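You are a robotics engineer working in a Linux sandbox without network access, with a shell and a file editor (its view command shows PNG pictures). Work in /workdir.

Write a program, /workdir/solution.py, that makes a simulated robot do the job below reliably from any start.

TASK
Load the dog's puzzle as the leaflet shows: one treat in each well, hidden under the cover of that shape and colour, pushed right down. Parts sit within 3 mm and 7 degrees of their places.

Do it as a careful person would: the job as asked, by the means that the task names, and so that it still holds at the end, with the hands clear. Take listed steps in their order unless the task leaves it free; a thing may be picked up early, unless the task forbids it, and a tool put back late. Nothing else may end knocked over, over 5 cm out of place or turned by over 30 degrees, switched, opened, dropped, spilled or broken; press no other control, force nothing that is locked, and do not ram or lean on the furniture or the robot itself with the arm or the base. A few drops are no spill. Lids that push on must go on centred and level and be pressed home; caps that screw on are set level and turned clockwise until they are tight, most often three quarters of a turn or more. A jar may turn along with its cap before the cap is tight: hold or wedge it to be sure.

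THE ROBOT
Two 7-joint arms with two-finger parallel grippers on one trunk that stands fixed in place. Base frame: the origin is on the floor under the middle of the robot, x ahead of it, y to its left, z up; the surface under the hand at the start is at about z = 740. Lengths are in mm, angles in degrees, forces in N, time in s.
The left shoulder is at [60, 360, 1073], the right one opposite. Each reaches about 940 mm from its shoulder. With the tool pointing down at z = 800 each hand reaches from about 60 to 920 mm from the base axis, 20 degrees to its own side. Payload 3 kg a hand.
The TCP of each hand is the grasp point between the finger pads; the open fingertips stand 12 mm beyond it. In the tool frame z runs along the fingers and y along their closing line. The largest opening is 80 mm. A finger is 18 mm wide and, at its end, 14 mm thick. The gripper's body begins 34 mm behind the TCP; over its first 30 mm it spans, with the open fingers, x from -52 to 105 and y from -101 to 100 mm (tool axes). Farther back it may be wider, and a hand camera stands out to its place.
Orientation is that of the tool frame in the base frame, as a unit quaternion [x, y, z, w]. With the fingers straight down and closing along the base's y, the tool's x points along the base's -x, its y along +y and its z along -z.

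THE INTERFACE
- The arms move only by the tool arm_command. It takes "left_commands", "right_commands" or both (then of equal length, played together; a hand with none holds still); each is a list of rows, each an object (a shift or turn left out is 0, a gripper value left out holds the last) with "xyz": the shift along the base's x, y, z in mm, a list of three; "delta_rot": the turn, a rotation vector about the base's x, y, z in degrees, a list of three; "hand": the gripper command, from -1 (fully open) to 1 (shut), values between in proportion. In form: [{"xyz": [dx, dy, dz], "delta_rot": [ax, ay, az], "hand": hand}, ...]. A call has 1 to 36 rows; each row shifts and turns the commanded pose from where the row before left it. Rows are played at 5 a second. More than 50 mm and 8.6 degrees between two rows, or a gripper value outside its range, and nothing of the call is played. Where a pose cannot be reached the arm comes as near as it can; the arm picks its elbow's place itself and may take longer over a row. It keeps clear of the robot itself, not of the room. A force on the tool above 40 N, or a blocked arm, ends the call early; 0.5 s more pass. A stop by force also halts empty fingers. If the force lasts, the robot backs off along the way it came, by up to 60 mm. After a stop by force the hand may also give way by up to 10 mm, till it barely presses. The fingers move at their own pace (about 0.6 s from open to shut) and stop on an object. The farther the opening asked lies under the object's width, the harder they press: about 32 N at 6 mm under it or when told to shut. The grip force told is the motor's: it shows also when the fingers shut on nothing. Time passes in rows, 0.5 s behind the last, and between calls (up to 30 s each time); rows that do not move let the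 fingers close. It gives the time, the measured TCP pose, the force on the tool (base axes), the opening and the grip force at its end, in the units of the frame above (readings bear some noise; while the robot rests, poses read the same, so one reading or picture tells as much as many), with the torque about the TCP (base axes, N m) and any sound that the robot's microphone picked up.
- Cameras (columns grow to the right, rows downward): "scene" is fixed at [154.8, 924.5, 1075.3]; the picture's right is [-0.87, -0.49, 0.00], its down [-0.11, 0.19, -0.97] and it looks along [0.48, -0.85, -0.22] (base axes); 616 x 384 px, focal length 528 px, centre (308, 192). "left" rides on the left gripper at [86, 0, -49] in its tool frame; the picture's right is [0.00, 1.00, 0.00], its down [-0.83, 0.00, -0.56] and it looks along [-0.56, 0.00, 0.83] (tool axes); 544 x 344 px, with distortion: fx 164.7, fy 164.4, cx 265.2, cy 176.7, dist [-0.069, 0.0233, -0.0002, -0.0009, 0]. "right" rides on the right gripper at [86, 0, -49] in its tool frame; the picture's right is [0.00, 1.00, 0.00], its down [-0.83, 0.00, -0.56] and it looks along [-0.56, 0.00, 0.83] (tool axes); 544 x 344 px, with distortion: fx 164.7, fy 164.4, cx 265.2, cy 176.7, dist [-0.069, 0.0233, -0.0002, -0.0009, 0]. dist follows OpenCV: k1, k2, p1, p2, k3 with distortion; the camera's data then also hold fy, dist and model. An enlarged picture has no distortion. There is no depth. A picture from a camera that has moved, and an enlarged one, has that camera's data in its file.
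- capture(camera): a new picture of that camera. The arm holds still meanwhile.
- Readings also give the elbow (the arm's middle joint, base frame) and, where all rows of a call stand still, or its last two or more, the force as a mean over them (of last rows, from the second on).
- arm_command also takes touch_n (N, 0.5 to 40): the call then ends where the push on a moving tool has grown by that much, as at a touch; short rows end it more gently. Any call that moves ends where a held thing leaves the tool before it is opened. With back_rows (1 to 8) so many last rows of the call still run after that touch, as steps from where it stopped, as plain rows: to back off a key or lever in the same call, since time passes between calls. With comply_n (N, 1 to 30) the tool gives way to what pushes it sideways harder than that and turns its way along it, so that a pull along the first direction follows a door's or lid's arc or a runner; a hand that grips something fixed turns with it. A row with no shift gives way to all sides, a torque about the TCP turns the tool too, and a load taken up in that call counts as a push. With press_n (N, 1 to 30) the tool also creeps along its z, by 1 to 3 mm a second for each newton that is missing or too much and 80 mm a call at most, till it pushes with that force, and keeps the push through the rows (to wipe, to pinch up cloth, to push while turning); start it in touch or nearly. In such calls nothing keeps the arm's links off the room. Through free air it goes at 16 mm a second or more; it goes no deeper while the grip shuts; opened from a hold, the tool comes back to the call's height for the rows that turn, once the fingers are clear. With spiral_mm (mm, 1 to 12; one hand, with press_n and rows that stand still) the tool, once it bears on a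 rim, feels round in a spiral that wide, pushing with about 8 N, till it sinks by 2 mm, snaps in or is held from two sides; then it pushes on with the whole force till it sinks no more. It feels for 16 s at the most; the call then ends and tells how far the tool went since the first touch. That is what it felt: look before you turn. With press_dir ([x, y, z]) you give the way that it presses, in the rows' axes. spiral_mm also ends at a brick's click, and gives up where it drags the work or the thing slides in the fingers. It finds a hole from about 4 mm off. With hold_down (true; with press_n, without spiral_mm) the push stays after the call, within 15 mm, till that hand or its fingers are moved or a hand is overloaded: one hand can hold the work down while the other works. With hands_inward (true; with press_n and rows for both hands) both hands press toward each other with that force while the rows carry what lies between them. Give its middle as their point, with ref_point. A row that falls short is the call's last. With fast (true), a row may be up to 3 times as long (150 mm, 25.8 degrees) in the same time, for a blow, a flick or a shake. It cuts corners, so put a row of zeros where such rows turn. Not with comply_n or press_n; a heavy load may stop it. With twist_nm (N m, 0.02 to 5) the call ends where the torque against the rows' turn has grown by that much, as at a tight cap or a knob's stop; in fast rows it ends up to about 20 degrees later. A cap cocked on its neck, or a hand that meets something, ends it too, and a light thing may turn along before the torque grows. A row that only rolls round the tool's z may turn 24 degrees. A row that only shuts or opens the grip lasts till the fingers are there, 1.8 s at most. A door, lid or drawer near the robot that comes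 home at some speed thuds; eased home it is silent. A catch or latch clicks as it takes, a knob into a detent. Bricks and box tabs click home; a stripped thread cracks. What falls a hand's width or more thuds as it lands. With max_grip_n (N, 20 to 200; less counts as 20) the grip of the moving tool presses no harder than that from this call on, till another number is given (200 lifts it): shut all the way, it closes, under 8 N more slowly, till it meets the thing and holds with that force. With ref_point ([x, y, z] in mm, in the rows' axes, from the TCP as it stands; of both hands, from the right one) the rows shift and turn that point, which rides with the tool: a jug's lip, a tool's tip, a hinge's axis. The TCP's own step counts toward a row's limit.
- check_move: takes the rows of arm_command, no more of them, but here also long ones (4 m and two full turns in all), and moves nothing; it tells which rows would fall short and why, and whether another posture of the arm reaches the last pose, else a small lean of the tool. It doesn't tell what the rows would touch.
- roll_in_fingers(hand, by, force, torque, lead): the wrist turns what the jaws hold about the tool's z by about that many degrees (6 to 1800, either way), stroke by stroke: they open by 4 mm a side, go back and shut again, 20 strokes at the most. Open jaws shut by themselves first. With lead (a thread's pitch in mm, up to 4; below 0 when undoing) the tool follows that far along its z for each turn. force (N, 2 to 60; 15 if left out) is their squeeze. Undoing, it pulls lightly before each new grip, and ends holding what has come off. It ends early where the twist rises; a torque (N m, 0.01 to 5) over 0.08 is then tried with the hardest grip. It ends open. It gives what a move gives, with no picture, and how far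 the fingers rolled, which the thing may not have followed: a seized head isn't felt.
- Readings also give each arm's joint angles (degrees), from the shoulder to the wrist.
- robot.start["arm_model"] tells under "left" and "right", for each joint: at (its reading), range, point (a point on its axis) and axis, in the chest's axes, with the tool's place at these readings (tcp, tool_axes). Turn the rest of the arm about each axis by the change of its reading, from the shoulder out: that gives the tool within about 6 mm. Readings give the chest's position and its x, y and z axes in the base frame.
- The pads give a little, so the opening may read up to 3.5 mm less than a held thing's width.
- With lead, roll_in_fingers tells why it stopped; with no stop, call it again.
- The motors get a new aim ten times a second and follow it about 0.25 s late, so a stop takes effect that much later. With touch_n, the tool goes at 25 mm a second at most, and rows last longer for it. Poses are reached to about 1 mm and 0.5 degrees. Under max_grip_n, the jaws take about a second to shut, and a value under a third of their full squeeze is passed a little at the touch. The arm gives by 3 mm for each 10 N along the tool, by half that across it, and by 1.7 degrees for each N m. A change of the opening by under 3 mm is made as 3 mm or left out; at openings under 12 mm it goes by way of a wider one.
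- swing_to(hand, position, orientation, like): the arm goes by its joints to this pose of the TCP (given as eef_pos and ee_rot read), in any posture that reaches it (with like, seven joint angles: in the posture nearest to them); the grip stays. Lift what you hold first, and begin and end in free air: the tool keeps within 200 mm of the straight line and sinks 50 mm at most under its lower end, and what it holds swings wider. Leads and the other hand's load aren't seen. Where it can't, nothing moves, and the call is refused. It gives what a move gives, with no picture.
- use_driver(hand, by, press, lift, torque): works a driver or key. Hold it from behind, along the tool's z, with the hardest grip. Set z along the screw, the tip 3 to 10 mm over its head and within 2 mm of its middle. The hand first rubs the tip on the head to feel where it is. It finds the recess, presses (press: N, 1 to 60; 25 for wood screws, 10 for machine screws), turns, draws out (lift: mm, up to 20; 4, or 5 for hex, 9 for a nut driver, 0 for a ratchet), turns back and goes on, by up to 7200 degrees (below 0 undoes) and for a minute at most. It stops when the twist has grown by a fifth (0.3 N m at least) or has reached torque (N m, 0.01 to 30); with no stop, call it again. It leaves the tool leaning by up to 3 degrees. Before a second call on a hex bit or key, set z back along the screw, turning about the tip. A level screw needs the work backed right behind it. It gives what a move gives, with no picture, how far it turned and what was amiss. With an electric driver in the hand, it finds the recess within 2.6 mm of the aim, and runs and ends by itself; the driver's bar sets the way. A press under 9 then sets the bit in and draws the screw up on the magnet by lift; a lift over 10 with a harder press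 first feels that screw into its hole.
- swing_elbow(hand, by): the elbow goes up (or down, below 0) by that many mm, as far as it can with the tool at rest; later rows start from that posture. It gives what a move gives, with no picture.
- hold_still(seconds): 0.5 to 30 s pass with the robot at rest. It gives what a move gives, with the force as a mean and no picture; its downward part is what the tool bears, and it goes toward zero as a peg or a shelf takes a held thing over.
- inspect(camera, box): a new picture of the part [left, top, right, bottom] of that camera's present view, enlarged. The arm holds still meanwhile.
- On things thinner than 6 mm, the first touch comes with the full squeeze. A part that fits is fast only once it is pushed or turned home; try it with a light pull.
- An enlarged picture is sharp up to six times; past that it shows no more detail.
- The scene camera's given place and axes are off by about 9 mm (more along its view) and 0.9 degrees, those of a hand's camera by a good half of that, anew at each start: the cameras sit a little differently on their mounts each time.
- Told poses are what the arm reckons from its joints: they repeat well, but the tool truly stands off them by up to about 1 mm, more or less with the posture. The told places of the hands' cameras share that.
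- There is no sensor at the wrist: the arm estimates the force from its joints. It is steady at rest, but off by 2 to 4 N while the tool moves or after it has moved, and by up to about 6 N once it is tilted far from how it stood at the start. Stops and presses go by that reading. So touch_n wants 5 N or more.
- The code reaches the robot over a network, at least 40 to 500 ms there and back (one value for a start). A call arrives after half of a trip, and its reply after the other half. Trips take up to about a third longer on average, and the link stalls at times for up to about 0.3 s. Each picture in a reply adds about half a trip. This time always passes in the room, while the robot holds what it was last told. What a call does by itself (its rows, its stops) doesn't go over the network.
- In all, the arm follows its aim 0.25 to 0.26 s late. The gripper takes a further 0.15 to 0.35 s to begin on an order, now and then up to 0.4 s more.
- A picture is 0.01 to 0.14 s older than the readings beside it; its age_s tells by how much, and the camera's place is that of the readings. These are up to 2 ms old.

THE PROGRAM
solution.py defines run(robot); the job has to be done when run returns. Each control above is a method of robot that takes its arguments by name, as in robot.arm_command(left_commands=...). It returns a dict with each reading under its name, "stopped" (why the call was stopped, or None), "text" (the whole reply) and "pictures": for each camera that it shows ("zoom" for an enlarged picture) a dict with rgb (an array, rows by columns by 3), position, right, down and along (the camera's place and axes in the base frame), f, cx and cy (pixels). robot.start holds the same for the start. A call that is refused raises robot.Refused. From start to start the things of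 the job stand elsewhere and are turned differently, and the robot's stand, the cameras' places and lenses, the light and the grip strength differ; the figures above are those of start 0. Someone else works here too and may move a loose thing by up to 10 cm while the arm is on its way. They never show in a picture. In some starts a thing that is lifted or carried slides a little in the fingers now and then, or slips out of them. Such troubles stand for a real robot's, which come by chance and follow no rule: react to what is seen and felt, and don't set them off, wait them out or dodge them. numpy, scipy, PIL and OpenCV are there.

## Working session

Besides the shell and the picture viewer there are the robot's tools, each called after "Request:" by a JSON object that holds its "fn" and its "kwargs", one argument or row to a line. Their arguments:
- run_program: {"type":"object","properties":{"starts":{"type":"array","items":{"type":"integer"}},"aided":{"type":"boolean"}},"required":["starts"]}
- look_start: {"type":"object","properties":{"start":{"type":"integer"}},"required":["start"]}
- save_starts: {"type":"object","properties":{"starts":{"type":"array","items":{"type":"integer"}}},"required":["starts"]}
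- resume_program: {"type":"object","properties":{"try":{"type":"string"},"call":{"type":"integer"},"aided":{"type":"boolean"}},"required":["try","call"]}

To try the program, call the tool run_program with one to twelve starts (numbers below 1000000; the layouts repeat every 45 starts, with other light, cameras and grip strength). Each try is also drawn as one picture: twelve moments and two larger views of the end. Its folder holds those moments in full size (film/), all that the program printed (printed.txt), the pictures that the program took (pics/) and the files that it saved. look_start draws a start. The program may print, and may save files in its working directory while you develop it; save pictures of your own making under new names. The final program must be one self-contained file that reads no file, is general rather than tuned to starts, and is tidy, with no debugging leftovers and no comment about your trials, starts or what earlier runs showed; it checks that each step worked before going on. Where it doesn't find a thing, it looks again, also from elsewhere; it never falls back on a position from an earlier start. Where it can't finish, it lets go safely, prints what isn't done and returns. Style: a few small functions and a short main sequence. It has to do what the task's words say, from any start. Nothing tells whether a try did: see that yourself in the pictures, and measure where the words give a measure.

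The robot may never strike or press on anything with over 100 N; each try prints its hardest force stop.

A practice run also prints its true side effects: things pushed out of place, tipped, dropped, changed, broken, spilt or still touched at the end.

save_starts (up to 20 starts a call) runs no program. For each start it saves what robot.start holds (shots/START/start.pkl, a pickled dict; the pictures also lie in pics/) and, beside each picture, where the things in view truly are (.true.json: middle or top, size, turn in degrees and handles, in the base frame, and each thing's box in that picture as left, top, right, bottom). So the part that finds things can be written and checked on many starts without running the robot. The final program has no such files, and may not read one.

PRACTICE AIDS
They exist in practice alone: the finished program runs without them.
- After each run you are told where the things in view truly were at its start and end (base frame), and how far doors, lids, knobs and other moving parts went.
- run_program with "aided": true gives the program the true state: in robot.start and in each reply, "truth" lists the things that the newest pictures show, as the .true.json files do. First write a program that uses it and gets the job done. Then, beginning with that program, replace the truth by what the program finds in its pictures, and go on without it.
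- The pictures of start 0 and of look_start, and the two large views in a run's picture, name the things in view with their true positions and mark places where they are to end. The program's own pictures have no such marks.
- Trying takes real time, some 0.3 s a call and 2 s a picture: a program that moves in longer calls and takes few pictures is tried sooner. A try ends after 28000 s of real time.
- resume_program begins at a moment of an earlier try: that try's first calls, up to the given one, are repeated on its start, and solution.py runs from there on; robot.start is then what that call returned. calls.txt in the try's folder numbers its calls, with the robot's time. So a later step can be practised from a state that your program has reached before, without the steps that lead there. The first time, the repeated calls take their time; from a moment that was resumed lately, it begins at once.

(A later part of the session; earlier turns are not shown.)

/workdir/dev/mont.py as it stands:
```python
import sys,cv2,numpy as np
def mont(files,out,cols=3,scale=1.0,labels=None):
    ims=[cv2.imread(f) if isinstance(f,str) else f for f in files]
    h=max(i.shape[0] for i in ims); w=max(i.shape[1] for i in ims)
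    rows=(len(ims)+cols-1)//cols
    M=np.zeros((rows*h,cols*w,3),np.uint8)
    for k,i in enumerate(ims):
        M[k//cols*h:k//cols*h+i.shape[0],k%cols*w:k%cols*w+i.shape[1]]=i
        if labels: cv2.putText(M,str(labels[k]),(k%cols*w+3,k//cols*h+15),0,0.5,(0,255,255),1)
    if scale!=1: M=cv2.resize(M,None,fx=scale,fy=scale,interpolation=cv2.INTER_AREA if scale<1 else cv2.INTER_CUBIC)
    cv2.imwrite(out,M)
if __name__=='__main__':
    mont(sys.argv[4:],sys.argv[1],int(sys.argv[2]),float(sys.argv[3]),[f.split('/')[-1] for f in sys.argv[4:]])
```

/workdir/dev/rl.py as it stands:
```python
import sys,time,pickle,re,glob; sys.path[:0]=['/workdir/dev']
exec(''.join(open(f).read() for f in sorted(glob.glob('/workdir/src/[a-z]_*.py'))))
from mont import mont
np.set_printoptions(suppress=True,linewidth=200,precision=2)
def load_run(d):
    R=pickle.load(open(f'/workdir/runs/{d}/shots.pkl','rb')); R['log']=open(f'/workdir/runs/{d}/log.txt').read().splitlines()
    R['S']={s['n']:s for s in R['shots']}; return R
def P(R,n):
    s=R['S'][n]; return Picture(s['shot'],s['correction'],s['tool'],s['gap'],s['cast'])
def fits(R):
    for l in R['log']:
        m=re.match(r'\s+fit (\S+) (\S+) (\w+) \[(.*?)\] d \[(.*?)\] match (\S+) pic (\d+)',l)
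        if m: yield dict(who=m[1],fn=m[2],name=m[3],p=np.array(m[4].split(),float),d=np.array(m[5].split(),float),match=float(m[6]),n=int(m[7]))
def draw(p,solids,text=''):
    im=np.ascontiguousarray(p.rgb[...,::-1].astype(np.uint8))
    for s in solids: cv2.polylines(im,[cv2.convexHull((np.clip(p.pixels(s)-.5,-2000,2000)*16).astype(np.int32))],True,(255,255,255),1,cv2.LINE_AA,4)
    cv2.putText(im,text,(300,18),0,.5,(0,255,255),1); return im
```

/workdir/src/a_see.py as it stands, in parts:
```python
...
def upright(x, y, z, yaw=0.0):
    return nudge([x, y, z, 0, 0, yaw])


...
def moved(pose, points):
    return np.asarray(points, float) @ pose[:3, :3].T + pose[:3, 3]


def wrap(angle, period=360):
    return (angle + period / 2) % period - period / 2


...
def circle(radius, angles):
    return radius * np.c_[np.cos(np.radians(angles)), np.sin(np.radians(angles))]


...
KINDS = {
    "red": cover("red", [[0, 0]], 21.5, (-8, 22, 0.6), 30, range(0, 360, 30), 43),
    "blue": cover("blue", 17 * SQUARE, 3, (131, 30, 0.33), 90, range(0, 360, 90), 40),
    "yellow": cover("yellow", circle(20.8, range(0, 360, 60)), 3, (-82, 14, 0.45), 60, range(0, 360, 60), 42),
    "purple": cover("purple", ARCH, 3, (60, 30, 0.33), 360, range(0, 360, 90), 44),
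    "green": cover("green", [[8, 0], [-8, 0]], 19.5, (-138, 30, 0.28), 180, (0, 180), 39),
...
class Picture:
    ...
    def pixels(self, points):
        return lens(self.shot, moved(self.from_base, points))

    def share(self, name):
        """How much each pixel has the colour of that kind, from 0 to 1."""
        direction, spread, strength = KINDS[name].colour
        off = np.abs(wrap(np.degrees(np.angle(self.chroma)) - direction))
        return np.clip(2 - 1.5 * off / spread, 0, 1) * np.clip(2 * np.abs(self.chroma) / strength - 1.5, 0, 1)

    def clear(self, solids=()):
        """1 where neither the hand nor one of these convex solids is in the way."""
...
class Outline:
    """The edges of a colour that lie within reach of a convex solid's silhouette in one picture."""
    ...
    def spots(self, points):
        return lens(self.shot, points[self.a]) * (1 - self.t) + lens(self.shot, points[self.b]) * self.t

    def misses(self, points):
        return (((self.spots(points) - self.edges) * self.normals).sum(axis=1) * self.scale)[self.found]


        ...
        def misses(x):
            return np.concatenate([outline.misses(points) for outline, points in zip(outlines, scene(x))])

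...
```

Request:
{"fn": "run_program", "kwargs": {
  "starts": [1,4,9,11,14,16,20,21]
}}

```text
start 1: the program ran to its end; ended at 216 s after 159 calls; force stops 0; side effects: none; picture: runs/012_start1/film.png
truly, at the start (base frame, mm): puzzle board middle [688.0, 156.0, 759.0], turned -1.0 degrees; dog treat middle [662.0, 396.0, 753.0], turned -97.0 degrees; red round cover middle [834.0, -193.0, 759.0], turned -139.0 degrees; dog treat middle [664.0, 344.0, 753.0], turned -94.0 degrees; blue square cover middle [854.0, -26.0, 759.0], turned 88.0 degrees; dog treat middle [727.0, 399.0, 753.0], turned -80.0 degrees; yellow hexagonal cover middle [613.0, -51.0, 759.0], turned 82.0 degrees; dog treat middle [729.0, 347.0, 753.0], turned -86.0 degrees; green oval cover middle [626.0, -187.0, 759.0], turned -121.0 degrees; dog treat middle [793.0, 375.0, 753.0], turned -97.0 degrees; purple arched cover middle [699.0, -34.0, 759.0], turned -154.0 degrees; feeder cover middle [720.0, -355.0, 754.0], turned -90.0 degrees; treat plate middle [728.0, 373.0, 746.0], turned -88.0 degrees; ant moat middle [865.0, -345.0, 753.0], turned -90.0 degrees; hanger rod middle [865.0, -440.0, 795.0], turned 90.0 degrees; puzzle leaflet middle [1026.0, 91.0, 873.0], turned -96.0 degrees
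truly, at the end (base frame, mm): puzzle board middle [688.0, 156.0, 759.0], turned -1.0 degrees; dog treat middle [662.0, 396.0, 753.0], turned -97.0 degrees; red round cover middle [834.0, -193.0, 759.0], turned -139.0 degrees; dog treat middle [593.0, 198.0, 779.0], turned -90.0 degrees; blue square cover middle [854.0, -26.0, 759.0], turned 88.0 degrees; dog treat middle [727.0, 399.0, 753.0], turned -80.0 degrees; yellow hexagonal cover middle [613.0, -51.0, 759.0], turned 82.0 degrees; dog treat middle [688.0, 198.0, 779.0], turned -91.0 degrees; green oval cover middle [626.0, -187.0, 759.0], turned -121.0 degrees; dog treat middle [783.0, 196.0, 779.0], turned -91.0 degrees; purple arched cover middle [699.0, -34.0, 759.0], turned -154.0 degrees
Looking again: the treat is not where it was expected.
Looking again: the treat is not where it was expected.
Looking again: the treat is not where it was expected.
Looking again: the treat is not where it was expected.
Looking again: the treat is not where it was expected.
Not done: treat in the purple well, treat in the green well, red cover in the red well, blue cover in the blue well, yellow cover in the yellow well, purple cover in the purple well, green cover in the green well

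start 4: the program ran to its end; ended at 435 s after 240 calls; force stops 0; side effects: none; picture: runs/012_start4/film.png
truly, at the start (base frame, mm): puzzle board middle [671.0, 195.0, 759.0], turned 177.0 degrees; dog treat middle [585.0, 450.0, 753.0], turned -93.0 degrees; red round cover middle [740.0, -147.0, 759.0], turned -69.0 degrees; dog treat middle [592.0, 399.0, 753.0], turned -89.0 degrees; blue square cover middle [851.0, -54.0, 759.0], turned 65.0 degrees; dog treat middle [650.0, 458.0, 753.0], turned -76.0 degrees; yellow hexagonal cover middle [584.0, 6.0, 759.0], turned 2.0 degrees; dog treat middle [656.0, 406.0, 753.0], turned -81.0 degrees; green oval cover middle [662.0, -58.0, 759.0], turned 5.0 degrees; dog treat middle [718.0, 440.0, 753.0], turned -93.0 degrees; purple arched cover middle [712.0, 6.0, 759.0], turned 178.0 degrees; feeder cover middle [720.0, -305.0, 754.0], turned -90.0 degrees; treat plate middle [653.0, 432.0, 746.0], turned -83.0 degrees; ant moat middle [865.0, -295.0, 753.0], turned -90.0 degrees; hanger rod middle [865.0, -390.0, 795.0], turned 90.0 degrees; nectar dish middle [740.0, -530.0, 774.0], turned -90.0 degrees
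truly, at the end (base frame, mm): puzzle board middle [671.0, 195.0, 759.0], turned 177.0 degrees; dog treat middle [574.0, 161.0, 779.0], turned -92.0 degrees; red round cover middle [764.0, 151.0, 789.0], turned -64.0 degrees; dog treat middle [669.0, 156.0, 779.0], turned -93.0 degrees; blue square cover middle [669.0, 155.0, 789.0], turned 88.0 degrees; dog treat middle [621.0, 240.0, 779.0], turned -93.0 degrees; yellow hexagonal cover middle [575.0, 159.0, 789.0], turned -3.0 degrees; dog treat middle [764.0, 152.0, 779.0], turned -92.0 degrees; green oval cover middle [725.0, 235.0, 789.0], turned -2.0 degrees; dog treat middle [723.0, 235.0, 779.0], turned -93.0 degrees; purple arched cover middle [621.0, 239.0, 789.0], turned 178.0 degrees; treat plate middle [653.0, 432.0, 746.0], turned -83.0 degrees

start 9: the program ran to its end; ended at 291 s after 163 calls; force stops 0; side effects: none; picture: runs/012_start9/film.png
truly, at the start (base frame, mm): puzzle board middle [572.0, 262.0, 759.0], turned -5.0 degrees; dog treat middle [585.0, 518.0, 753.0], turned -76.0 degrees; red round cover middle [739.0, -61.0, 759.0], turned 168.0 degrees; dog treat middle [606.0, 471.0, 753.0], turned -73.0 degrees; blue square cover middle [862.0, 51.0, 759.0], turned 143.0 degrees; dog treat middle [645.0, 544.0, 753.0], turned -59.0 degrees; yellow hexagonal cover middle [642.0, 85.0, 759.0], turned -161.0 degrees; dog treat middle [666.0, 497.0, 753.0], turned -64.0 degrees; green oval cover middle [663.0, -37.0, 759.0], turned -148.0 degrees; dog treat middle [715.0, 547.0, 753.0], turned -76.0 degrees; purple arched cover middle [763.0, 100.0, 759.0], turned -112.0 degrees; feeder cover middle [720.0, -255.0, 754.0], turned -90.0 degrees; ant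 moat middle [865.0, -245.0, 753.0], turned -90.0 degrees; hanger rod middle [865.0, -340.0, 795.0], turned 90.0 degrees; nectar dish middle [740.0, -480.0, 774.0], turned -90.0 degrees; treat plate middle [655.0, 521.0, 746.0], turned -66.0 degrees
truly, at the end (base frame, mm): puzzle board middle [572.0, 262.0, 759.0], turned -5.0 degrees; dog treat middle [574.0, 303.0, 779.0], turned -95.0 degrees; red round cover middle [739.0, -61.0, 759.0], turned 168.0 degrees; dog treat middle [482.0, 312.0, 779.0], turned -95.0 degrees; blue square cover middle [862.0, 51.0, 759.0], turned 143.0 degrees; dog treat middle [645.0, 544.0, 753.0], turned -59.0 degrees; yellow hexagonal cover middle [642.0, 85.0, 759.0], turned -161.0 degrees; dog treat middle [671.0, 295.0, 779.0], turned -95.0 degrees; green oval cover middle [663.0, -37.0, 759.0], turned -148.0 degrees; dog treat middle [715.0, 547.0, 753.0], turned -76.0 degrees; purple arched cover middle [763.0, 100.0, 759.0], turned -112.0 degrees; treat plate middle [655.0, 521.0, 746.0], turned -66.0 degrees; feeder flower middle [635.0, -715.0, 746.0], turned -67.0 degrees
Looking again: the treat is not where it was expected.
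Looking again: the treat is not where it was expected.
Looking again: the treat is not where it was expected.
Looking again: the treat is not where it was expected.
Looking again: the treat is not where it was expected.
Not done: treat in the purple well, treat in the green well, red cover in the red well, blue cover in the blue well, yellow cover in the yellow well, purple cover in the purple well, green cover in the green well

start 11: the program ran to its end; ended at 455 s after 259 calls; force stops 0; side effects: none; picture: runs/012_start11/film.png
truly, at the start (base frame, mm): puzzle board middle [708.0, 194.0, 759.0], turned -160.0 degrees; dog treat middle [672.0, 453.0, 753.0], turned -82.0 degrees; red round cover middle [885.0, -87.0, 759.0], turned -100.0 degrees; dog treat middle [688.0, 403.0, 753.0], turned -78.0 degrees; blue square cover middle [779.0, 3.0, 759.0], turned -114.0 degrees; dog treat middle [734.0, 473.0, 753.0], turned -65.0 degrees; yellow hexagonal cover middle [564.0, -63.0, 759.0], turned 150.0 degrees; dog treat middle [750.0, 423.0, 753.0], turned -70.0 degrees; green oval cover middle [618.0, -135.0, 759.0], turned -1.0 degrees; dog treat middle [804.0, 468.0, 753.0], turned -82.0 degrees; purple arched cover middle [688.0, -26.0, 759.0], turned -138.0 degrees; feeder cover middle [720.0, -305.0, 754.0], turned -90.0 degrees
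truly, at the end (base frame, mm): puzzle board middle [708.0, 194.0, 759.0], turned -160.0 degrees; dog treat middle [632.0, 125.0, 779.0], turned -70.0 degrees; red round cover middle [811.0, 189.0, 789.0], turned -85.0 degrees; dog treat middle [811.0, 191.0, 779.0], turned -69.0 degrees; blue square cover middle [722.0, 156.0, 789.0], turned -159.0 degrees; dog treat middle [644.0, 216.0, 779.0], turned -70.0 degrees; yellow hexagonal cover middle [632.0, 123.0, 789.0], turned 140.0 degrees; dog treat middle [721.0, 158.0, 779.0], turned -70.0 degrees; green oval cover middle [742.0, 250.0, 789.0], turned 20.0 degrees; dog treat middle [742.0, 252.0, 779.0], turned -69.0 degrees; purple arched cover middle [645.0, 215.0, 789.0], turned -160.0 degrees
Looking again: the treat is not where it was expected.

start 14: the program ran to its end; ended at 430 s after 251 calls; force stops 0; side effects: none; picture: runs/012_start14/film.png
truly, at the start (base frame, mm): puzzle board middle [564.0, 192.0, 759.0], turned 36.0 degrees; dog treat middle [556.0, 490.0, 753.0], turned -85.0 degrees; red round cover middle [688.0, -166.0, 759.0], turned 99.0 degrees; dog treat middle [569.0, 440.0, 753.0], turned -81.0 degrees; blue square cover middle [846.0, -82.0, 759.0], turned -47.0 degrees; dog treat middle [619.0, 507.0, 753.0], turned -68.0 degrees; yellow hexagonal cover middle [517.0, -44.0, 759.0], turned -91.0 degrees; dog treat middle [632.0, 457.0, 753.0], turned -73.0 degrees; green oval cover middle [389.0, -80.0, 759.0], turned -126.0 degrees; dog treat middle [688.0, 499.0, 753.0], turned -85.0 degrees; purple arched cover middle [652.0, -66.0, 759.0], turned -47.0 degrees; feeder cover middle [620.0, -305.0, 754.0], turned -90.0 degrees; hanger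 rod middle [765.0, -390.0, 795.0], turned 90.0 degrees; ant moat middle [765.0, -295.0, 753.0], turned -90.0 degrees; nectar dish middle [640.0, -530.0, 774.0], turned -90.0 degrees; puzzle leaflet middle [876.0, 208.0, 873.0], turned -88.0 degrees
truly, at the end (base frame, mm): puzzle board middle [564.0, 192.0, 759.0], turned 36.0 degrees; red round cover middle [462.0, 169.0, 789.0], turned 105.0 degrees; blue square cover middle [541.0, 224.0, 789.0], turned -54.0 degrees; dog treat middle [545.0, 129.0, 779.0], turned -54.0 degrees; yellow hexagonal cover middle [618.0, 280.0, 789.0], turned -84.0 degrees; green oval cover middle [389.0, -80.0, 759.0], turned -126.0 degrees; dog treat middle [629.0, 190.0, 779.0], turned -54.0 degrees; purple arched cover middle [670.0, -104.0, 760.0], turned 41.0 degrees; treat plate middle [625.0, 482.0, 746.0], turned -75.0 degrees; nectar dish middle [640.0, -530.0, 774.0], turned -90.0 degrees; feeder flower middle [605.0, -695.0, 746.0], turned -21.0 degrees; feeder flower middle [535.0, -765.0, 746.0], turned -67.0 degrees; feeder cover middle [620.0, -305.0, 754.0], turned -90.0 degrees
Looking again: the treat is not where it was expected.
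Looking again: the left arm was stopped: stopped in row 5 (left hand): the held thing.
Looking again: the purple cover slipped out of the fingers.
Looking again: the purple cover is not where it was expected.
Looking again: the purple cover is not where it was expected.
Not done: purple cover in the purple well, green cover in the green well

start 16: the program ran to its end; ended at 468 s after 260 calls; force stops 0; side effects: none; picture: runs/012_start16/film.png
truly, at the start (base frame, mm): puzzle board middle [704.0, 203.0, 759.0], turned -93.0 degrees; dog treat middle [691.0, 495.0, 753.0], turned -102.0 degrees; red round cover middle [717.0, -30.0, 759.0], turned -20.0 degrees; dog treat middle [689.0, 443.0, 753.0], turned -98.0 degrees; blue square cover middle [859.0, -117.0, 759.0], turned -167.0 degrees; dog treat middle [756.0, 493.0, 753.0], turned -85.0 degrees; yellow hexagonal cover middle [535.0, -72.0, 759.0], turned -9.0 degrees; dog treat middle [754.0, 441.0, 753.0], turned -90.0 degrees; green oval cover middle [764.0, -167.0, 759.0], turned -71.0 degrees; dog treat middle [820.0, 465.0, 753.0], turned -102.0 degrees; purple arched cover middle [579.0, 0.0, 759.0], turned -7.0 degrees; feeder cover middle [720.0, -305.0, 754.0], turned -90.0 degrees; nectar dish middle [740.0, -530.0, 774.0], turned -90.0 degrees; hanger rod middle [865.0, -390.0, 795.0], turned 90.0 degrees; ant moat middle [865.0, -295.0, 753.0], turned -90.0 degrees; treat plate middle [755.0, 467.0, 746.0], turned -92.0 degrees
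truly, at the end (base frame, mm): puzzle board middle [704.0, 203.0, 759.0], turned -93.0 degrees; dog treat middle [660.0, 153.0, 779.0], turned -93.0 degrees; red round cover middle [750.0, 296.0, 789.0], turned -18.0 degrees; dog treat middle [744.0, 202.0, 779.0], turned -93.0 degrees; blue square cover middle [745.0, 200.0, 789.0], turned 177.0 degrees; dog treat middle [665.0, 259.0, 779.0], turned -93.0 degrees; yellow hexagonal cover middle [739.0, 106.0, 789.0], turned -33.0 degrees; dog treat middle [749.0, 297.0, 779.0], turned -93.0 degrees; green oval cover middle [664.0, 257.0, 789.0], turned -93.0 degrees; dog treat middle [738.0, 105.0, 779.0], turned -93.0 degrees; purple arched cover middle [661.0, 153.0, 789.0], turned -93.0 degrees
Looking again: something is in the way in the red well.
Looking again: the treat slipped out of the fingers.

start 20: the program ran to its end; ended at 413 s after 218 calls; force stops 0; side effects: none; picture: runs/012_start20/film.png
truly, at the start (base frame, mm): puzzle board middle [727.0, 193.0, 759.0], turned -83.0 degrees; dog treat middle [551.0, 481.0, 753.0], turned -79.0 degrees; red round cover middle [813.0, -138.0, 759.0], turned -70.0 degrees; dog treat middle [569.0, 433.0, 753.0], turned -76.0 degrees; blue square cover middle [756.0, -62.0, 759.0], turned 78.0 degrees; dog treat middle [611.0, 504.0, 753.0], turned -62.0 degrees; yellow hexagonal cover middle [399.0, 87.0, 759.0], turned -32.0 degrees; dog treat middle [630.0, 456.0, 753.0], turned -67.0 degrees; green oval cover middle [451.0, -53.0, 759.0], turned -126.0 degrees; dog treat middle [681.0, 503.0, 753.0], turned -79.0 degrees; purple arched cover middle [609.0, -75.0, 759.0], turned -149.0 degrees; feeder cover middle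 [670.0, -305.0, 754.0], turned -90.0 degrees; ant moat middle [815.0, -295.0, 753.0], turned -90.0 degrees; hanger rod middle [815.0, -390.0, 795.0], turned 90.0 degrees; treat plate middle [620.0, 480.0, 746.0], turned -69.0 degrees; nectar dish middle [690.0, -530.0, 774.0], turned -90.0 degrees
truly, at the end (base frame, mm): puzzle board middle [727.0, 193.0, 759.0], turned -83.0 degrees; dog treat middle [692.0, 137.0, 779.0], turned -84.0 degrees; red round cover middle [757.0, 292.0, 789.0], turned -58.0 degrees; dog treat middle [767.0, 199.0, 779.0], turned -83.0 degrees; blue square cover middle [768.0, 198.0, 789.0], turned 97.0 degrees; dog treat middle [680.0, 241.0, 779.0], turned -83.0 degrees; yellow hexagonal cover middle [779.0, 103.0, 789.0], turned -23.0 degrees; dog treat middle [756.0, 293.0, 779.0], turned -84.0 degrees; green oval cover middle [680.0, 240.0, 789.0], turned -83.0 degrees; dog treat middle [779.0, 105.0, 779.0], turned -84.0 degrees; purple arched cover middle [693.0, 137.0, 789.0], turned -83.0 degrees; treat plate middle [621.0, 480.0, 746.0], turned -69.0 degrees; nectar dish middle [690.0, -530.0, 774.0], turned -90.0 degrees; feeder flower middle [585.0, -765.0, 746.0], turned -67.0 degrees; feeder flower middle [655.0, -695.0, 746.0], turned -21.0 degrees

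start 21: the program ran to its end; ended at 426 s after 220 calls; force stops 0; side effects: none; picture: runs/012_start21/film.png
truly, at the start (base frame, mm): puzzle board middle [667.0, 238.0, 759.0], turned 68.0 degrees; dog treat middle [663.0, 550.0, 753.0], turned -101.0 degrees; red round cover middle [739.0, -70.0, 759.0], turned 46.0 degrees; dog treat middle [662.0, 498.0, 753.0], turned -97.0 degrees; blue square cover middle [829.0, 16.0, 759.0], turned -42.0 degrees; dog treat middle [728.0, 549.0, 753.0], turned -84.0 degrees; yellow hexagonal cover middle [537.0, 18.0, 759.0], turned 174.0 degrees; dog treat middle [727.0, 497.0, 753.0], turned -89.0 degrees; green oval cover middle [641.0, -102.0, 759.0], turned 38.0 degrees; dog treat middle [793.0, 522.0, 753.0], turned -101.0 degrees; purple arched cover middle [748.0, 13.0, 759.0], turned -166.0 degrees; feeder cover middle [720.0, -255.0, 754.0], turned -90.0 degrees; treat plate middle [728.0, 523.0, 746.0], turned -91.0 degrees; ant moat middle [865.0, -245.0, 753.0], turned -90.0 degrees; hanger rod middle [865.0, -340.0, 795.0], turned 90.0 degrees
truly, at the end (base frame, mm): puzzle board middle [667.0, 238.0, 759.0], turned 68.0 degrees; dog treat middle [665.0, 341.0, 779.0], turned -113.0 degrees; red round cover middle [595.0, 165.0, 789.0], turned 49.0 degrees; blue square cover middle [630.0, 253.0, 789.0], turned -22.0 degrees; dog treat middle [686.0, 175.0, 779.0], turned -112.0 degrees; yellow hexagonal cover middle [666.0, 341.0, 789.0], turned -172.0 degrees; dog treat middle [630.0, 253.0, 779.0], turned -113.0 degrees; green oval cover middle [686.0, 173.0, 789.0], turned 68.0 degrees; dog treat middle [723.0, 272.0, 779.0], turned -112.0 degrees; purple arched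 cover middle [725.0, 270.0, 789.0], turned 67.0 degrees; feeder flower middle [635.0, -715.0, 746.0], turned -67.0 degrees
Looking again: the blue cover slipped out of the fingers.
```

```bash
cd /workdir; for s in 1 9 11 14; do echo == $s; grep -B1 "SETBACK the treat is not" runs/012_start$s/log.txt | grep fit | cut -c1-140; done; for s in 14 16 21; do echo == $s; grep -B7 -A2 "SETBACK.*\(held\|slipped\|way\)" runs/012_start$s/log.txt | cut -c1-190; done
```

```text
== 1
   fit remeasure measure treat [792.4 375.5 753.2  -7.2   0. ] d [0. 0. 0. 0. 0.] match 0.00 pic 34
   fit remeasure measure treat [726.1 398.7 752.9   9.8   0. ] d [ 0.6 -2.2 -1.   0.2  0. ] match 0.38 pic 52
   fit remeasure measure treat [726.2 398.4 752.2   9.9   0. ] d [ 0.4 -1.2 -0.  -0.2  0. ] match 0.38 pic 64
   fit remeasure measure treat [726.4 398.7 752.9   9.7   0. ] d [ 0.5 -1.6 -0.4 -0.7  0. ] match 0.39 pic 74
   fit remeasure measure treat [726.1 398.3 752.2   9.9   0. ] d [ 0.7 -1.7  0.1 -0.4  0. ] match 0.39 pic 84
== 9
   fit remeasure measure treat [665.5 497.1 753.5  26.    0. ] d [0. 0. 0. 0. 0.] match 0.00 pic 33
   fit remeasure measure treat [644.8 544.5 752.7  31.4   0. ] d [ 0.9 -2.1 -0.8  1.1 -0. ] match 0.42 pic 55
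   fit remeasure measure treat [644.8 544.7 752.6  31.3   0. ] d [ 0.9 -1.5 -0.5  0.6  0. ] match 0.42 pic 66
   fit remeasure measure treat [644.9 544.4 752.4  31.4   0. ] d [ 0.9 -2.3 -0.5  0.7  0. ] match 0.53 pic 77
   fit remeasure measure treat [644.6 544.5 752.7  31.3   0. ] d [ 1.  -1.6 -0.5  0.8 -0. ] match 0.49 pic 88
== 11
   fit remeasure measure treat [750.8 423.3 753.8  19.8   0. ] d [0. 0. 0. 0. 0.] match 0.00 pic 25
== 14
   fit remeasure measure treat [569.7 439.  753.7   8.8   0. ] d [0. 0. 0. 0. 0.] match 0.00 pic 25
== 14
   fit remeasure measure purple [653.5 -66.  759.  -46.8   0. ] d [-1.7 -1.5  0.4  0.1  0.1] match 0.95 pic 75
  L t375 n5  [ 652.2  -66.7  815.2 -136.7   -0.1] gap 63.5 F [-0.7, 0.7, 0.5] J [ 17  54  25  79 -25  52 -88] 
  L t378 n8 {'touch_n': 9} [ 651.4  -67.8  770.1 -136.7   -0.1] gap 63.5 F [0.4, 1.6, 0.6] J [ 18  59  23  77 -27  49 -88] 
   fit remeasure measure purple [651.9 -67.5 759.4 -46.7   0.1] d [-1.  -1.  -1.6 -0.5  0. ] match 0.95 pic 76
  L t379 n3 {'touch_n': 9} [ 651.5  -68.1  768.8 -137.2    0.4] gap 63.5 F [-0.4, 1.1, 0.8] J [ 18  59  24  77 -26  50 -88] 
  L t381 n3 {'max_grip_n': 30} [ 651.4  -68.2  768.8 -137.2    0.4] gap 40.0 F [-0.4, 1.2, 0.7] J [ 18  59  24  77 -26  50 -88] 
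  L t383 n6  [ 651.4  -68.5  860.5 -137.2    0.2] gap 31.0 F [1.3, 0.4, -0.1] J [ 16  50  26  80 -24  56 -89] stopped in row 5 (left hand): the held thing left the tool; the commanded pose i
SETBACK the left arm was stopped: stopped in row 5 (left hand): the held thing left the tool; the commanded pose is now the measured one pic 76
recover 
SETBACK the purple cover slipped out of the fingers pic 76
  L t385 n10  [ 483.8 -176.8  868.9 -137.2    0.3] gap 0.0 F [0.2, 0.9, 1.0] J [ 27  42  29  94 -25  50 -71] 
recover 
== 16
  L t72 n6  [755.3 441.1 859.8 -89.7  -0.1] gap 16.8 F [0.7, 0.6, -0.3] J [-21  42  18  90 -16  50 -88] 
  L t75 n9  [749.6 295.7 859.9 -93.2  -0. ] gap 16.8 F [0.1, 0.0, 0.3] J [-11  42  20  92 -17  49 -78] 
   fit bring_over measure treat [749.6 295.7 845.4  -3.2   0.2] d [ 0.6 -1.8 -1.4 -0.   1.2] match 0.87 pic 24
   fit seat_seen measure_well red [749.9 295.6 770.  -93.    0. ] d [0.4 0.2 0.2 0.  0. ] match 1.00 pic 24
lower (array([750.3, 295.7, 779.2,  -3. ,   0. ]), array([749.6, 297.1, 795.1, -93. ,  -1.4]))
  L t77 n7  [749.8 297.4 809.  -92.9  -1.2] gap 16.8 F [2.2, 0.3, -0.1] J [ -9  47  17  91 -20  45 -76] 
  L t79 n12 {'touch_n': 6} [750.  297.8 801.5 -92.9  -1.2] gap 11.3 F [1.5, -0.5, 0.9] J [ -9  47  17  91 -20  45 -76] stopped in row 5 (left hand): the held thing left the tool; the command
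SETBACK something is in the way in the red well pic 24
recover 
SETBACK the treat slipped out of the fingers pic 24
  L t80 n4  [749.6 297.1 859.5 -92.9  -1.1] gap 0.0 F [0.2, 0.0, -0.6] J [-10  42  19  92 -18  50 -77] 
recover 
== 21
  L t256 n1  [830.1  11.1 860.1 -42.2  20. ] gap 59.8 F [-2.0, -0.8, 0.6] J [ 19  64   8  56   0  42 -21] 
   fit remeasure measure blue [830.   10.7 759.   47.7   0. ] d [-1.3  5.8 -0.1  0.1  0. ] match 1.00 pic 45
  L t259 n5  [828.6  17.2 815.  -42.4  20. ] gap 59.8 F [-1.1, 0.2, -0.1] J [ 19  68   8  55   0  39 -22] 
  L t262 n8 {'touch_n': 9} [828.7  15.8 770.1 -42.4  20. ] gap 59.8 F [-2.3, 0.0, 0.2] J [ 19  74   8  49   0  38 -22] 
   fit remeasure measure blue [828.7  16.5 758.9  47.8   0. ] d [-0.4  0.3  0.4  0.   0. ] match 1.00 pic 46
  L t264 n3 {'max_grip_n': 30} [828.8  15.8 770.3 -42.4  20. ] gap 40.3 F [-2.3, 0.0, 0.3] J [ 19  74   8  49   0  38 -22] 
  L t266 n5  [828.8  15.8 859.8 -42.4  20.1] gap 40.3 F [-1.2, -1.4, -0.7] J [ 19  62   8  58   0  41 -21] 
SETBACK the blue cover slipped out of the fingers pic 46
  L t269 n14  [ 516.6 -110.8  868.4  -59.7   19.9] gap 0.0 F [-0.8, -0.4, -0.3] J [ 32  30  14 118  -4  14 -14] stopped in row 14 (left hand): the held thing left the tool; the commanded pos
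recover 
```

```bash
cd /workdir; python3 dev/mont.py dev/m.png 3 1 runs/012_start1/o034.jpg runs/012_start1/o052.jpg runs/012_start9/o033.jpg runs/012_start9/o055.jpg runs/012_start11/o025.jpg runs/012_start14/o025.jpg;  grep -B6 -m1 "SETBACK" runs/012_start1/log.txt | cut -c1-150;  grep -B6 -m1 "SETBACK" runs/012_start11/log.txt | cut -c1-150
```

```text
  L t107 n9  [791.6 376.8 860.2 -96.2   0.1] gap 30.8 F [0.4, -0.8, 0.7] J [-20  50  25  80 -23  56 -86] 
  L t108 n1  [791.6 376.7 860.1 -96.2   0.1] gap 38.0 F [0.5, -0.7, 0.6] J [-20  50  25  80 -23  56 -86] 
   fit remeasure measure treat [790.6 376.1 753.   -6.4   0. ] d [ 1.7 -0.6  0.2 -0.8  0. ] match 0.96 pic 33
  L t110 n5  [792.1 375.4 812.5 -97.2  -0. ] gap 38.0 F [1.3, 0.4, 1.0] J [-20  55  26  78 -26  52 -85] 
  L t112 n8 {'touch_n': 9} [791.9 375.1 767.3 -97.2   0.1] gap 38.0 F [1.8, -0.9, 0.5] J [-19  60  24  76 -27  50 -85] 
   fit remeasure measure treat [792.4 375.5 753.2  -7.2   0. ] d [0. 0. 0. 0. 0.] match 0.00 pic 34
SETBACK the treat is not where it was expected pic 34
  L t60 n17  [749.6 423.2 860.1 -70.4  -0.1] gap 80.1 F [0.7, -0.5, 0.4] J [-20  41  17  92 -15  49 -67] 
  L t62 n1  [749.5 423.2 860.2 -70.4  -0.1] gap 38.4 F [0.8, -0.5, 0.4] J [-20  41  17  92 -15  49 -67] 
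   fit remeasure measure treat [748.9 423.2 753.   19.9   0. ] d [ 1.8  0.1  0.8 -0.2  0. ] match 1.00 pic 24
  L t64 n5  [750.5 423.5 812.9 -70.4  -0.1] gap 38.4 F [-0.5, -0.4, 0.4] J [-19  46  16  92 -17  45 -66] 
  L t67 n8 {'touch_n': 9} [750.4 423.6 768.6 -70.3  -0.2] gap 38.4 F [0.4, 0.0, 0.1] J [-18  51  15  89 -17  42 -66] 
   fit remeasure measure treat [750.8 423.3 753.8  19.8   0. ] d [0. 0. 0. 0. 0.] match 0.00 pic 25
SETBACK the treat is not where it was expected pic 25
```

View /workdir/dev/m.png

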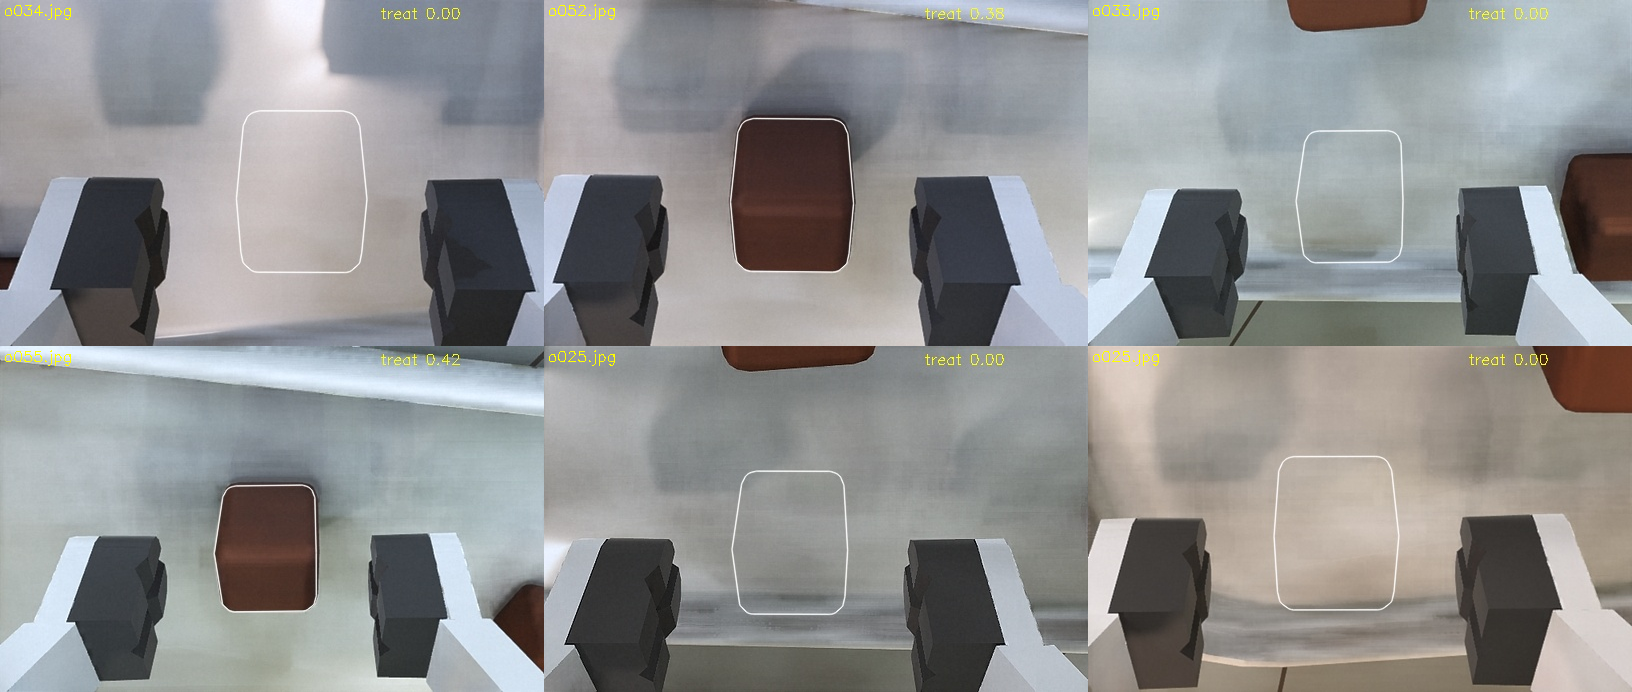

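```bash
cd /workdir/dev; cat > t6.py <<'E'
from rl import *
import os
for d in sorted(os.listdir('/workdir/runs')):
    if not d.startswith(('010','012')) and d not in('011_start0','011_start5'): continue
    R=load_run(d); out={}
    for f in fits(R):
        if f['match']<.3 or f['fn']=='measure_well': continue
        p=P(R,f['n']); v=f['p']+f['d']; pose=upright(*v[:4]); n=f['name']
        m=np.zeros(p.rgb.shape[:2],np.uint8); cv2.fillConvexPoly(m,cv2.convexHull(p.pixels(moved(pose,KINDS[n].solid)).astype(np.int32)),1)
        m=(cv2.erode(m,np.ones((5,5)))&p.clear())>0
        if m.sum()<50: continue
        c=p.chroma[m]; a=wrap(np.degrees(np.angle(c))-KINDS[n].colour[0])
        if n=='treat': out.setdefault(f['who'],[]).append(np.r_[np.percentile(a,[10,50,90])+KINDS[n].colour[0],np.percentile(abs(c),[10,50])*100,np.median(p.rgb[m],0),f['match']*100])
    print(d,'cast',np.round(R['shots'][0]['cast'],2))
    for k,v in out.items():
        v=np.array(v); print('   ',k,'worst',v[v[:,-1].argmin()].round().astype(int),'med',np.median(v,0).round().astype(int))
E
python3 t6.py
```

```text
010_start0 cast (-0.02-0.09j)
    remeasure worst [-28 -23 -17  45  52  59  35  25  97] med [-30 -27 -22  50  58  78  44  28 100]
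    bring_over worst [-31 -28 -23  43  63  84  45  27  90] med [-31 -28 -23  40  63  84  45  27 100]
    put_treat worst [-31 -27 -15  47  59  75  42  27  72] med [-32 -29 -18  47  62  96  53  32  96]
    load worst [-32 -29 -18  57  66  95  51  30  79] med [-32 -29 -18  57  66  95  51  30  79]
010_start3 cast (0.03-0.12j)
    remeasure worst [-22 -16  -7  30  41  40  24  17  62] med [-28 -25 -16  39  52  59  32  20  88]
    bring_over worst [-33 -30 -24  37  55  59  31  18 100] med [-31 -28 -20  36  55  59  31  18 100]
    put_treat worst [-30 -27   1  36  58  76  40  24  65] med [-31 -28 -12  36  60  80  41  25  71]
    load worst [-30 -28 -22  57  62  68  33  18  81] med [-30 -28 -22  49  58  73  39  24  96]
011_start0 cast (-0.02-0.09j)
    remeasure worst [-27 -23 -17  45  51  63  38  27  97] med [-30 -27 -22  50  58  73  42  27 100]
    bring_over worst [-31 -28 -23  44  64  77  41  24  98] med [-31 -28 -23  40  64  79  41  24 100]
    put_treat worst [-30 -27 -13  46  58  83  47  30  71] med [-33 -30 -18  46  63  92  51  31  88]
    load worst [-30 -27 -17  50  60  82  46  29  82] med [-32 -30 -22  50  62  95  53  31  89]
011_start5 cast (0.01-0.04j)
    remeasure worst [-22 -16  -9  37  43  75  46  38  59] med [-28 -24 -18  45  54  88  51  38  98]
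    bring_over worst [-30 -27 -19  43  59 107  59  41  98] med [-30 -27 -19  43  60  95  51  36 100]
    put_treat worst [-30 -26   0  38  58  87  48  33  62] med [-31 -28 -12  41  60 109  62  42  71]
    load worst [-30 -27 -14  47  60 104  57  39  74] med [-31 -28 -20  53  61 112  61  41  86]
012_start1 cast (0.01-0.01j)
    remeasure worst [-20 -11  -1  31  39  67  42  38  38] med [-28 -24  -6  35  55  78  43  34  68]
    bring_over worst [-28 -26 -17  41  56  97  54  39  95] med [-28 -26 -17  41  56  85  47  35  98]
    put_treat worst [-31 -29  -7  49  63 103  55  38  65] med [-31 -29  -7  49  63  99  53  36  65]
012_start11 cast (-0.01-0.04j)
    remeasure worst [-32 -29 -15  46  63  98  54  36  71] med [-30 -26 -19  48  57  85  48  34 100]
    bring_over worst [-29 -26 -18  42  62  75  40  27  98] med [-31 -29 -19  43  64  94  52  34 100]
    put_treat worst [-29 -26  -5  42  58  87  49  33  62] med [-31 -29 -15  45  63  94  52  34  74]
    load worst [-28 -26  -7  43  59  87  48  33  68] med [-32 -29 -19  51  63  91  48  33  81]
012_start14 cast (0.08-0.1j)
    remeasure worst [-23 -19 -12  37  45  66  37  27  70] med [-29 -27 -20  46  58  89  47  32  99]
    bring_over worst [-29 -26 -19  36  57  95  49  32  98] med [-31 -27 -21  41  59  98  50  31 100]
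    put_treat worst [-32 -30  -9  38  64 132  66  40  69] med [-31 -29 -16  45  63 122  61  37  78]
    load worst [-32 -30 -12  43  63 127  64  39  69] med [-31 -29 -23  54  62 115  59  37  88]
012_start16 cast (-0.01-0.02j)
    remeasure worst [-22 -17 -11  32  40  56  37  31  66] med [-29 -26 -18  44  53  80  46  32  99]
    bring_over worst [-32 -30 -20  40  59  93  53  36  87] med [-30 -28 -21  40  59  80  44  32  99]
    put_treat worst [-30 -28  -9  42  59  98  56  39  68] med [-31 -29 -15  42  61  95  53  38  72]
    load worst [-32 -30 -11  37  63 104  58  38  69] med [-32 -29 -19  47  62  98  56  36  75]
012_start20 cast (0.03-0.07j)
    remeasure worst [-23 -18 -10  33  42  61  37  29  59] med [-29 -25 -19  41  53  74  41  29  94]
    bring_over worst [-32 -29 -20  42  58  83  45  28  98] med [-31 -28 -20  42  58  79  42  27 100]
    put_treat worst [-31 -28  -3  37  60  88  46  30  62] med [-32 -29 -15  37  61  90  47  30  75]
    load worst [-30 -27  -9  41  60  80  41  27  65] med [-31 -28 -17  49  62  95  48  29  78]
012_start21 cast (0.01-0.06j)
    remeasure worst [-29 -25 -19  41  50  43  25  17  94] med [-31 -27 -22  49  58  69  36  23 100]
    bring_over worst [-34 -32 -26  44  70  71  34  19  84] med [-32 -29 -25  44  66  67  33  20 100]
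    put_treat worst [-32 -29 -12  39  62  81  42  26  70] med [-33 -30 -18  46  62  80  42  25  94]
    load worst [-31 -29 -16  48  62  95  51  32  76] med [-34 -31 -24  54  63  95  50  30  82]
012_start4 cast (0.04-0.08j)
    remeasure worst [-25 -20 -13  36  43  76  46  35  78] med [-30 -26 -20  43  53  89  51  35 100]
    bring_over worst [-31 -27 -15  35  56  96  51  33  93] med [-32 -28 -19  41  58  96  51  33  98]
    put_treat worst [-31 -26  -5  37  56 101  54  36  62] med [-33 -30 -18  45  62 101  54  33  89]
    load worst [-29 -25  -6  38  56 107  58  39  61] med [-34 -30 -22  49  62 110  58  37  72]
012_start9 cast (-0.04-0.04j)
    remeasure worst [-20 -15  -6  35  42  77  53  46  42] med [-27 -24  -9  36  53  95  56  45  71]
    bring_over worst [-28 -26 -16  39  57 107  63  45  98] med [-28 -26 -16  39  57 104  62  43  98]
    put_treat worst [-29 -26  -6  38  57 102  60  42  65] med [-30 -28 -10  50  59 104  61  42  71]
```

```bash
cd /workdir/dev; cat >> rl.py <<'E'
def show(p,name,pose,hide=(),text='',solid=None):
    pts=moved(p.from_base@pose,KINDS[name].solid if solid is None else solid); sh=p.share(name); o=Outline(p,sh,p.clear(hide),pts,1.5)
    im=np.ascontiguousarray(np.clip(p.rgb[...,::-1]*1.5,0,255).astype(np.uint8)); e=np.zeros(o.SAMPLES); e[o.found]=o.misses(pts)
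    for q,v,f,m in zip(o.spots(pts),o.visible,o.found,e):
        c=(128,128,128) if not v else (0,0,255) if not f else (0,255,0) if abs(m)<max(.8,1.2*o.scale) else (0,255,255)
        cv2.circle(im,tuple(int(x) for x in q),2,c,-1)
    cv2.putText(im,text,(5,18),0,.5,(0,255,255),1)
    s=cv2.resize((sh*255).astype(np.uint8),None,fx=.35,fy=.35); im[-s.shape[0]:,:s.shape[1]]=s[...,None]; return im
def grid(ims,cols,out='/workdir/dev/m.png',size=(544,346)):
    ims=[cv2.resize(i,size) for i in ims]; ims+=[np.zeros_like(ims[0])]*(-len(ims)%cols)
    cv2.imwrite(out,np.vstack([np.hstack(ims[i:i+cols]) for i in range(0,len(ims),cols)]))
E
cat > t7.py <<'E'
from rl import *
R=load_run('012_start20'); ims=[]
for f in fits(R):
    if f['name']=='treat' and f['who']=='put_treat' or (f['who']=='load' and f['match']<.7 and len(ims)<6):
        v=f['p']+f['d']; ims.append(show(P(R,f['n']),'treat',upright(*v[:4]),text=f"{f['n']} {f['match']}"))
grid(ims[:6],3)
E
python3 t7.py
```

```text
(no output)
```

View /workdir/dev/m.png

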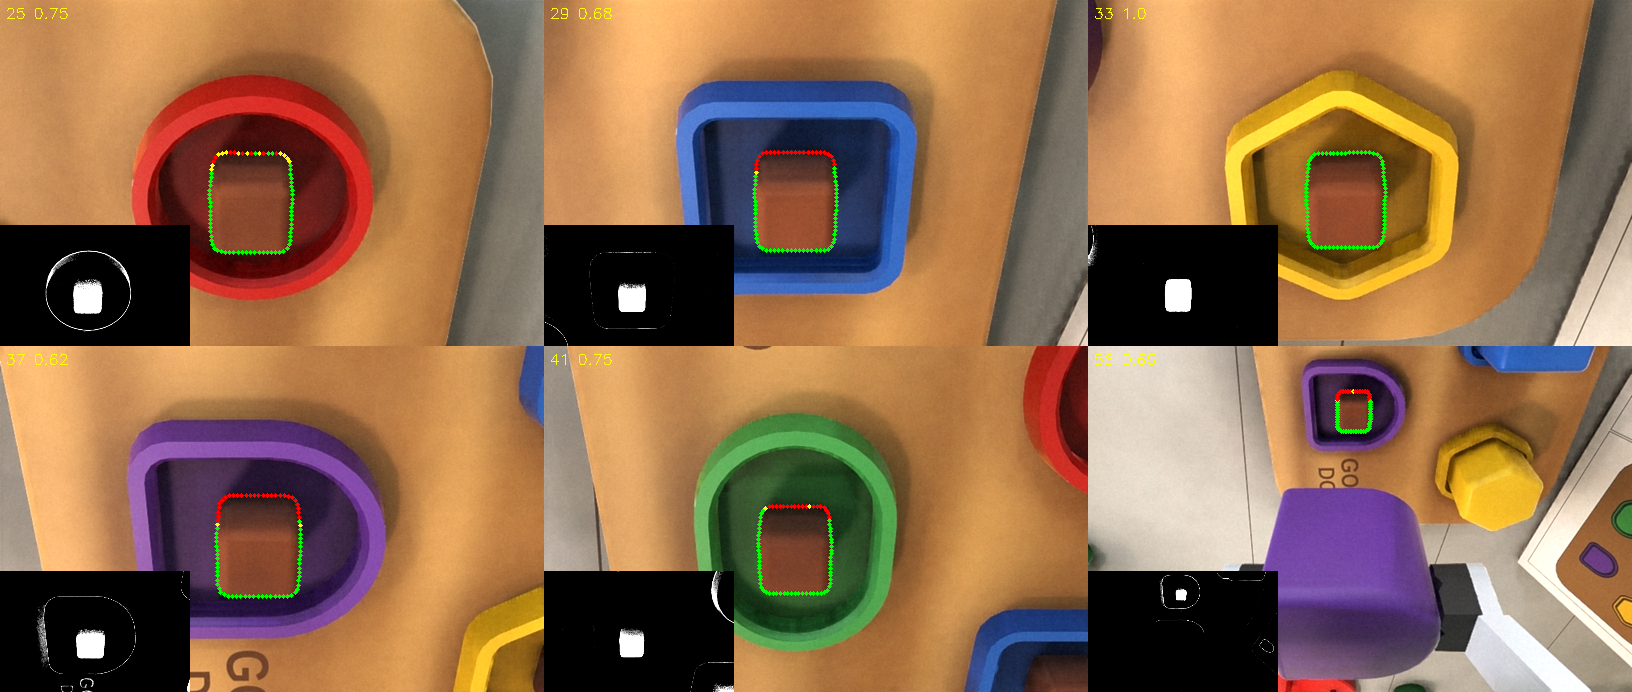

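```bash
cd /workdir/dev; cat > t8.py <<'E'
from rl import *
import os
rng=np.random.default_rng(0); C={}
def mask(p,pts):
    m=np.zeros(p.rgb.shape[:2],np.uint8); cv2.fillConvexPoly(m,cv2.convexHull(p.pixels(pts).astype(np.int32)),1); return m
for d in sorted(os.listdir('/workdir/runs')):
    if not d.startswith(('010_start3','012')) and d not in('011_start0','011_start5'): continue
    R=load_run(d); seen=set()
    for f in fits(R):
        if f['match']<.3: continue
        n=f['name']; key=(n,f['who'],f['fn'])
        p=P(R,f['n']); v=f['p']+f['d']; pose=upright(*v[:4])
        if f['fn']=='measure_well':
            if f['who']!='seat_seen' or f['n']>45: continue
            m0=mask(p,moved(pose,KINDS[n].rim))
            w=(cv2.dilate(m0,np.ones((21,21)))-cv2.dilate(m0,np.ones((7,7))))&p.clear(); C.setdefault('wood',[]).append(rng.choice(p.chroma[w>0],100))
            m=cv2.erode(m0,np.ones((5,5)))&p.clear(); k=n
        else:
            m0=mask(p,moved(pose,KINDS[n].solid)); m=cv2.erode(m0,np.ones((5,5)))&p.clear(); k=n
            if n=='treat' and f['who'] not in('remeasure','bring_over'): continue
            if n=='treat' and f['who']=='remeasure':
                w=(cv2.dilate(m0,np.ones((21,21)))-cv2.dilate(m0,np.ones((7,7))))&p.clear(); C.setdefault('tray',[]).append(rng.choice(p.chroma[w>0],50))
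        if m.sum()>50: C.setdefault(k,[]).append(rng.choice(p.chroma[m>0],150))
im=np.zeros((900,1000,3),np.uint8); col=dict(red=(0,0,255),blue=(255,80,0),yellow=(0,255,255),purple=(255,0,200),green=(0,255,0),treat=(255,255,255),wood=(60,130,200),tray=(120,120,120))
X=lambda c:(int(400+300*c.real),int(400-300*c.imag))
for k in ['tray','wood','red','blue','yellow','purple','green','treat']:
    for c in np.concatenate(C[k]): 
        x,y=X(c)
        if 0<=x<1000 and 0<=y<900: im[y,x]=col[k]
for k,K in KINDS.items():
    d,s,st=K.colour
    cv2.polylines(im,[np.array([X(1.6*np.exp(1j*np.radians(d-s)))]+[X(st*np.exp(1j*np.radians(a))) for a in np.linspace(d-s,d+s,9)]+[X(1.6*np.exp(1j*np.radians(d+s)))])],False,col[k],1)
cv2.imwrite('m.png',im)
E
python3 t8.py
```

```text
(no output)
```

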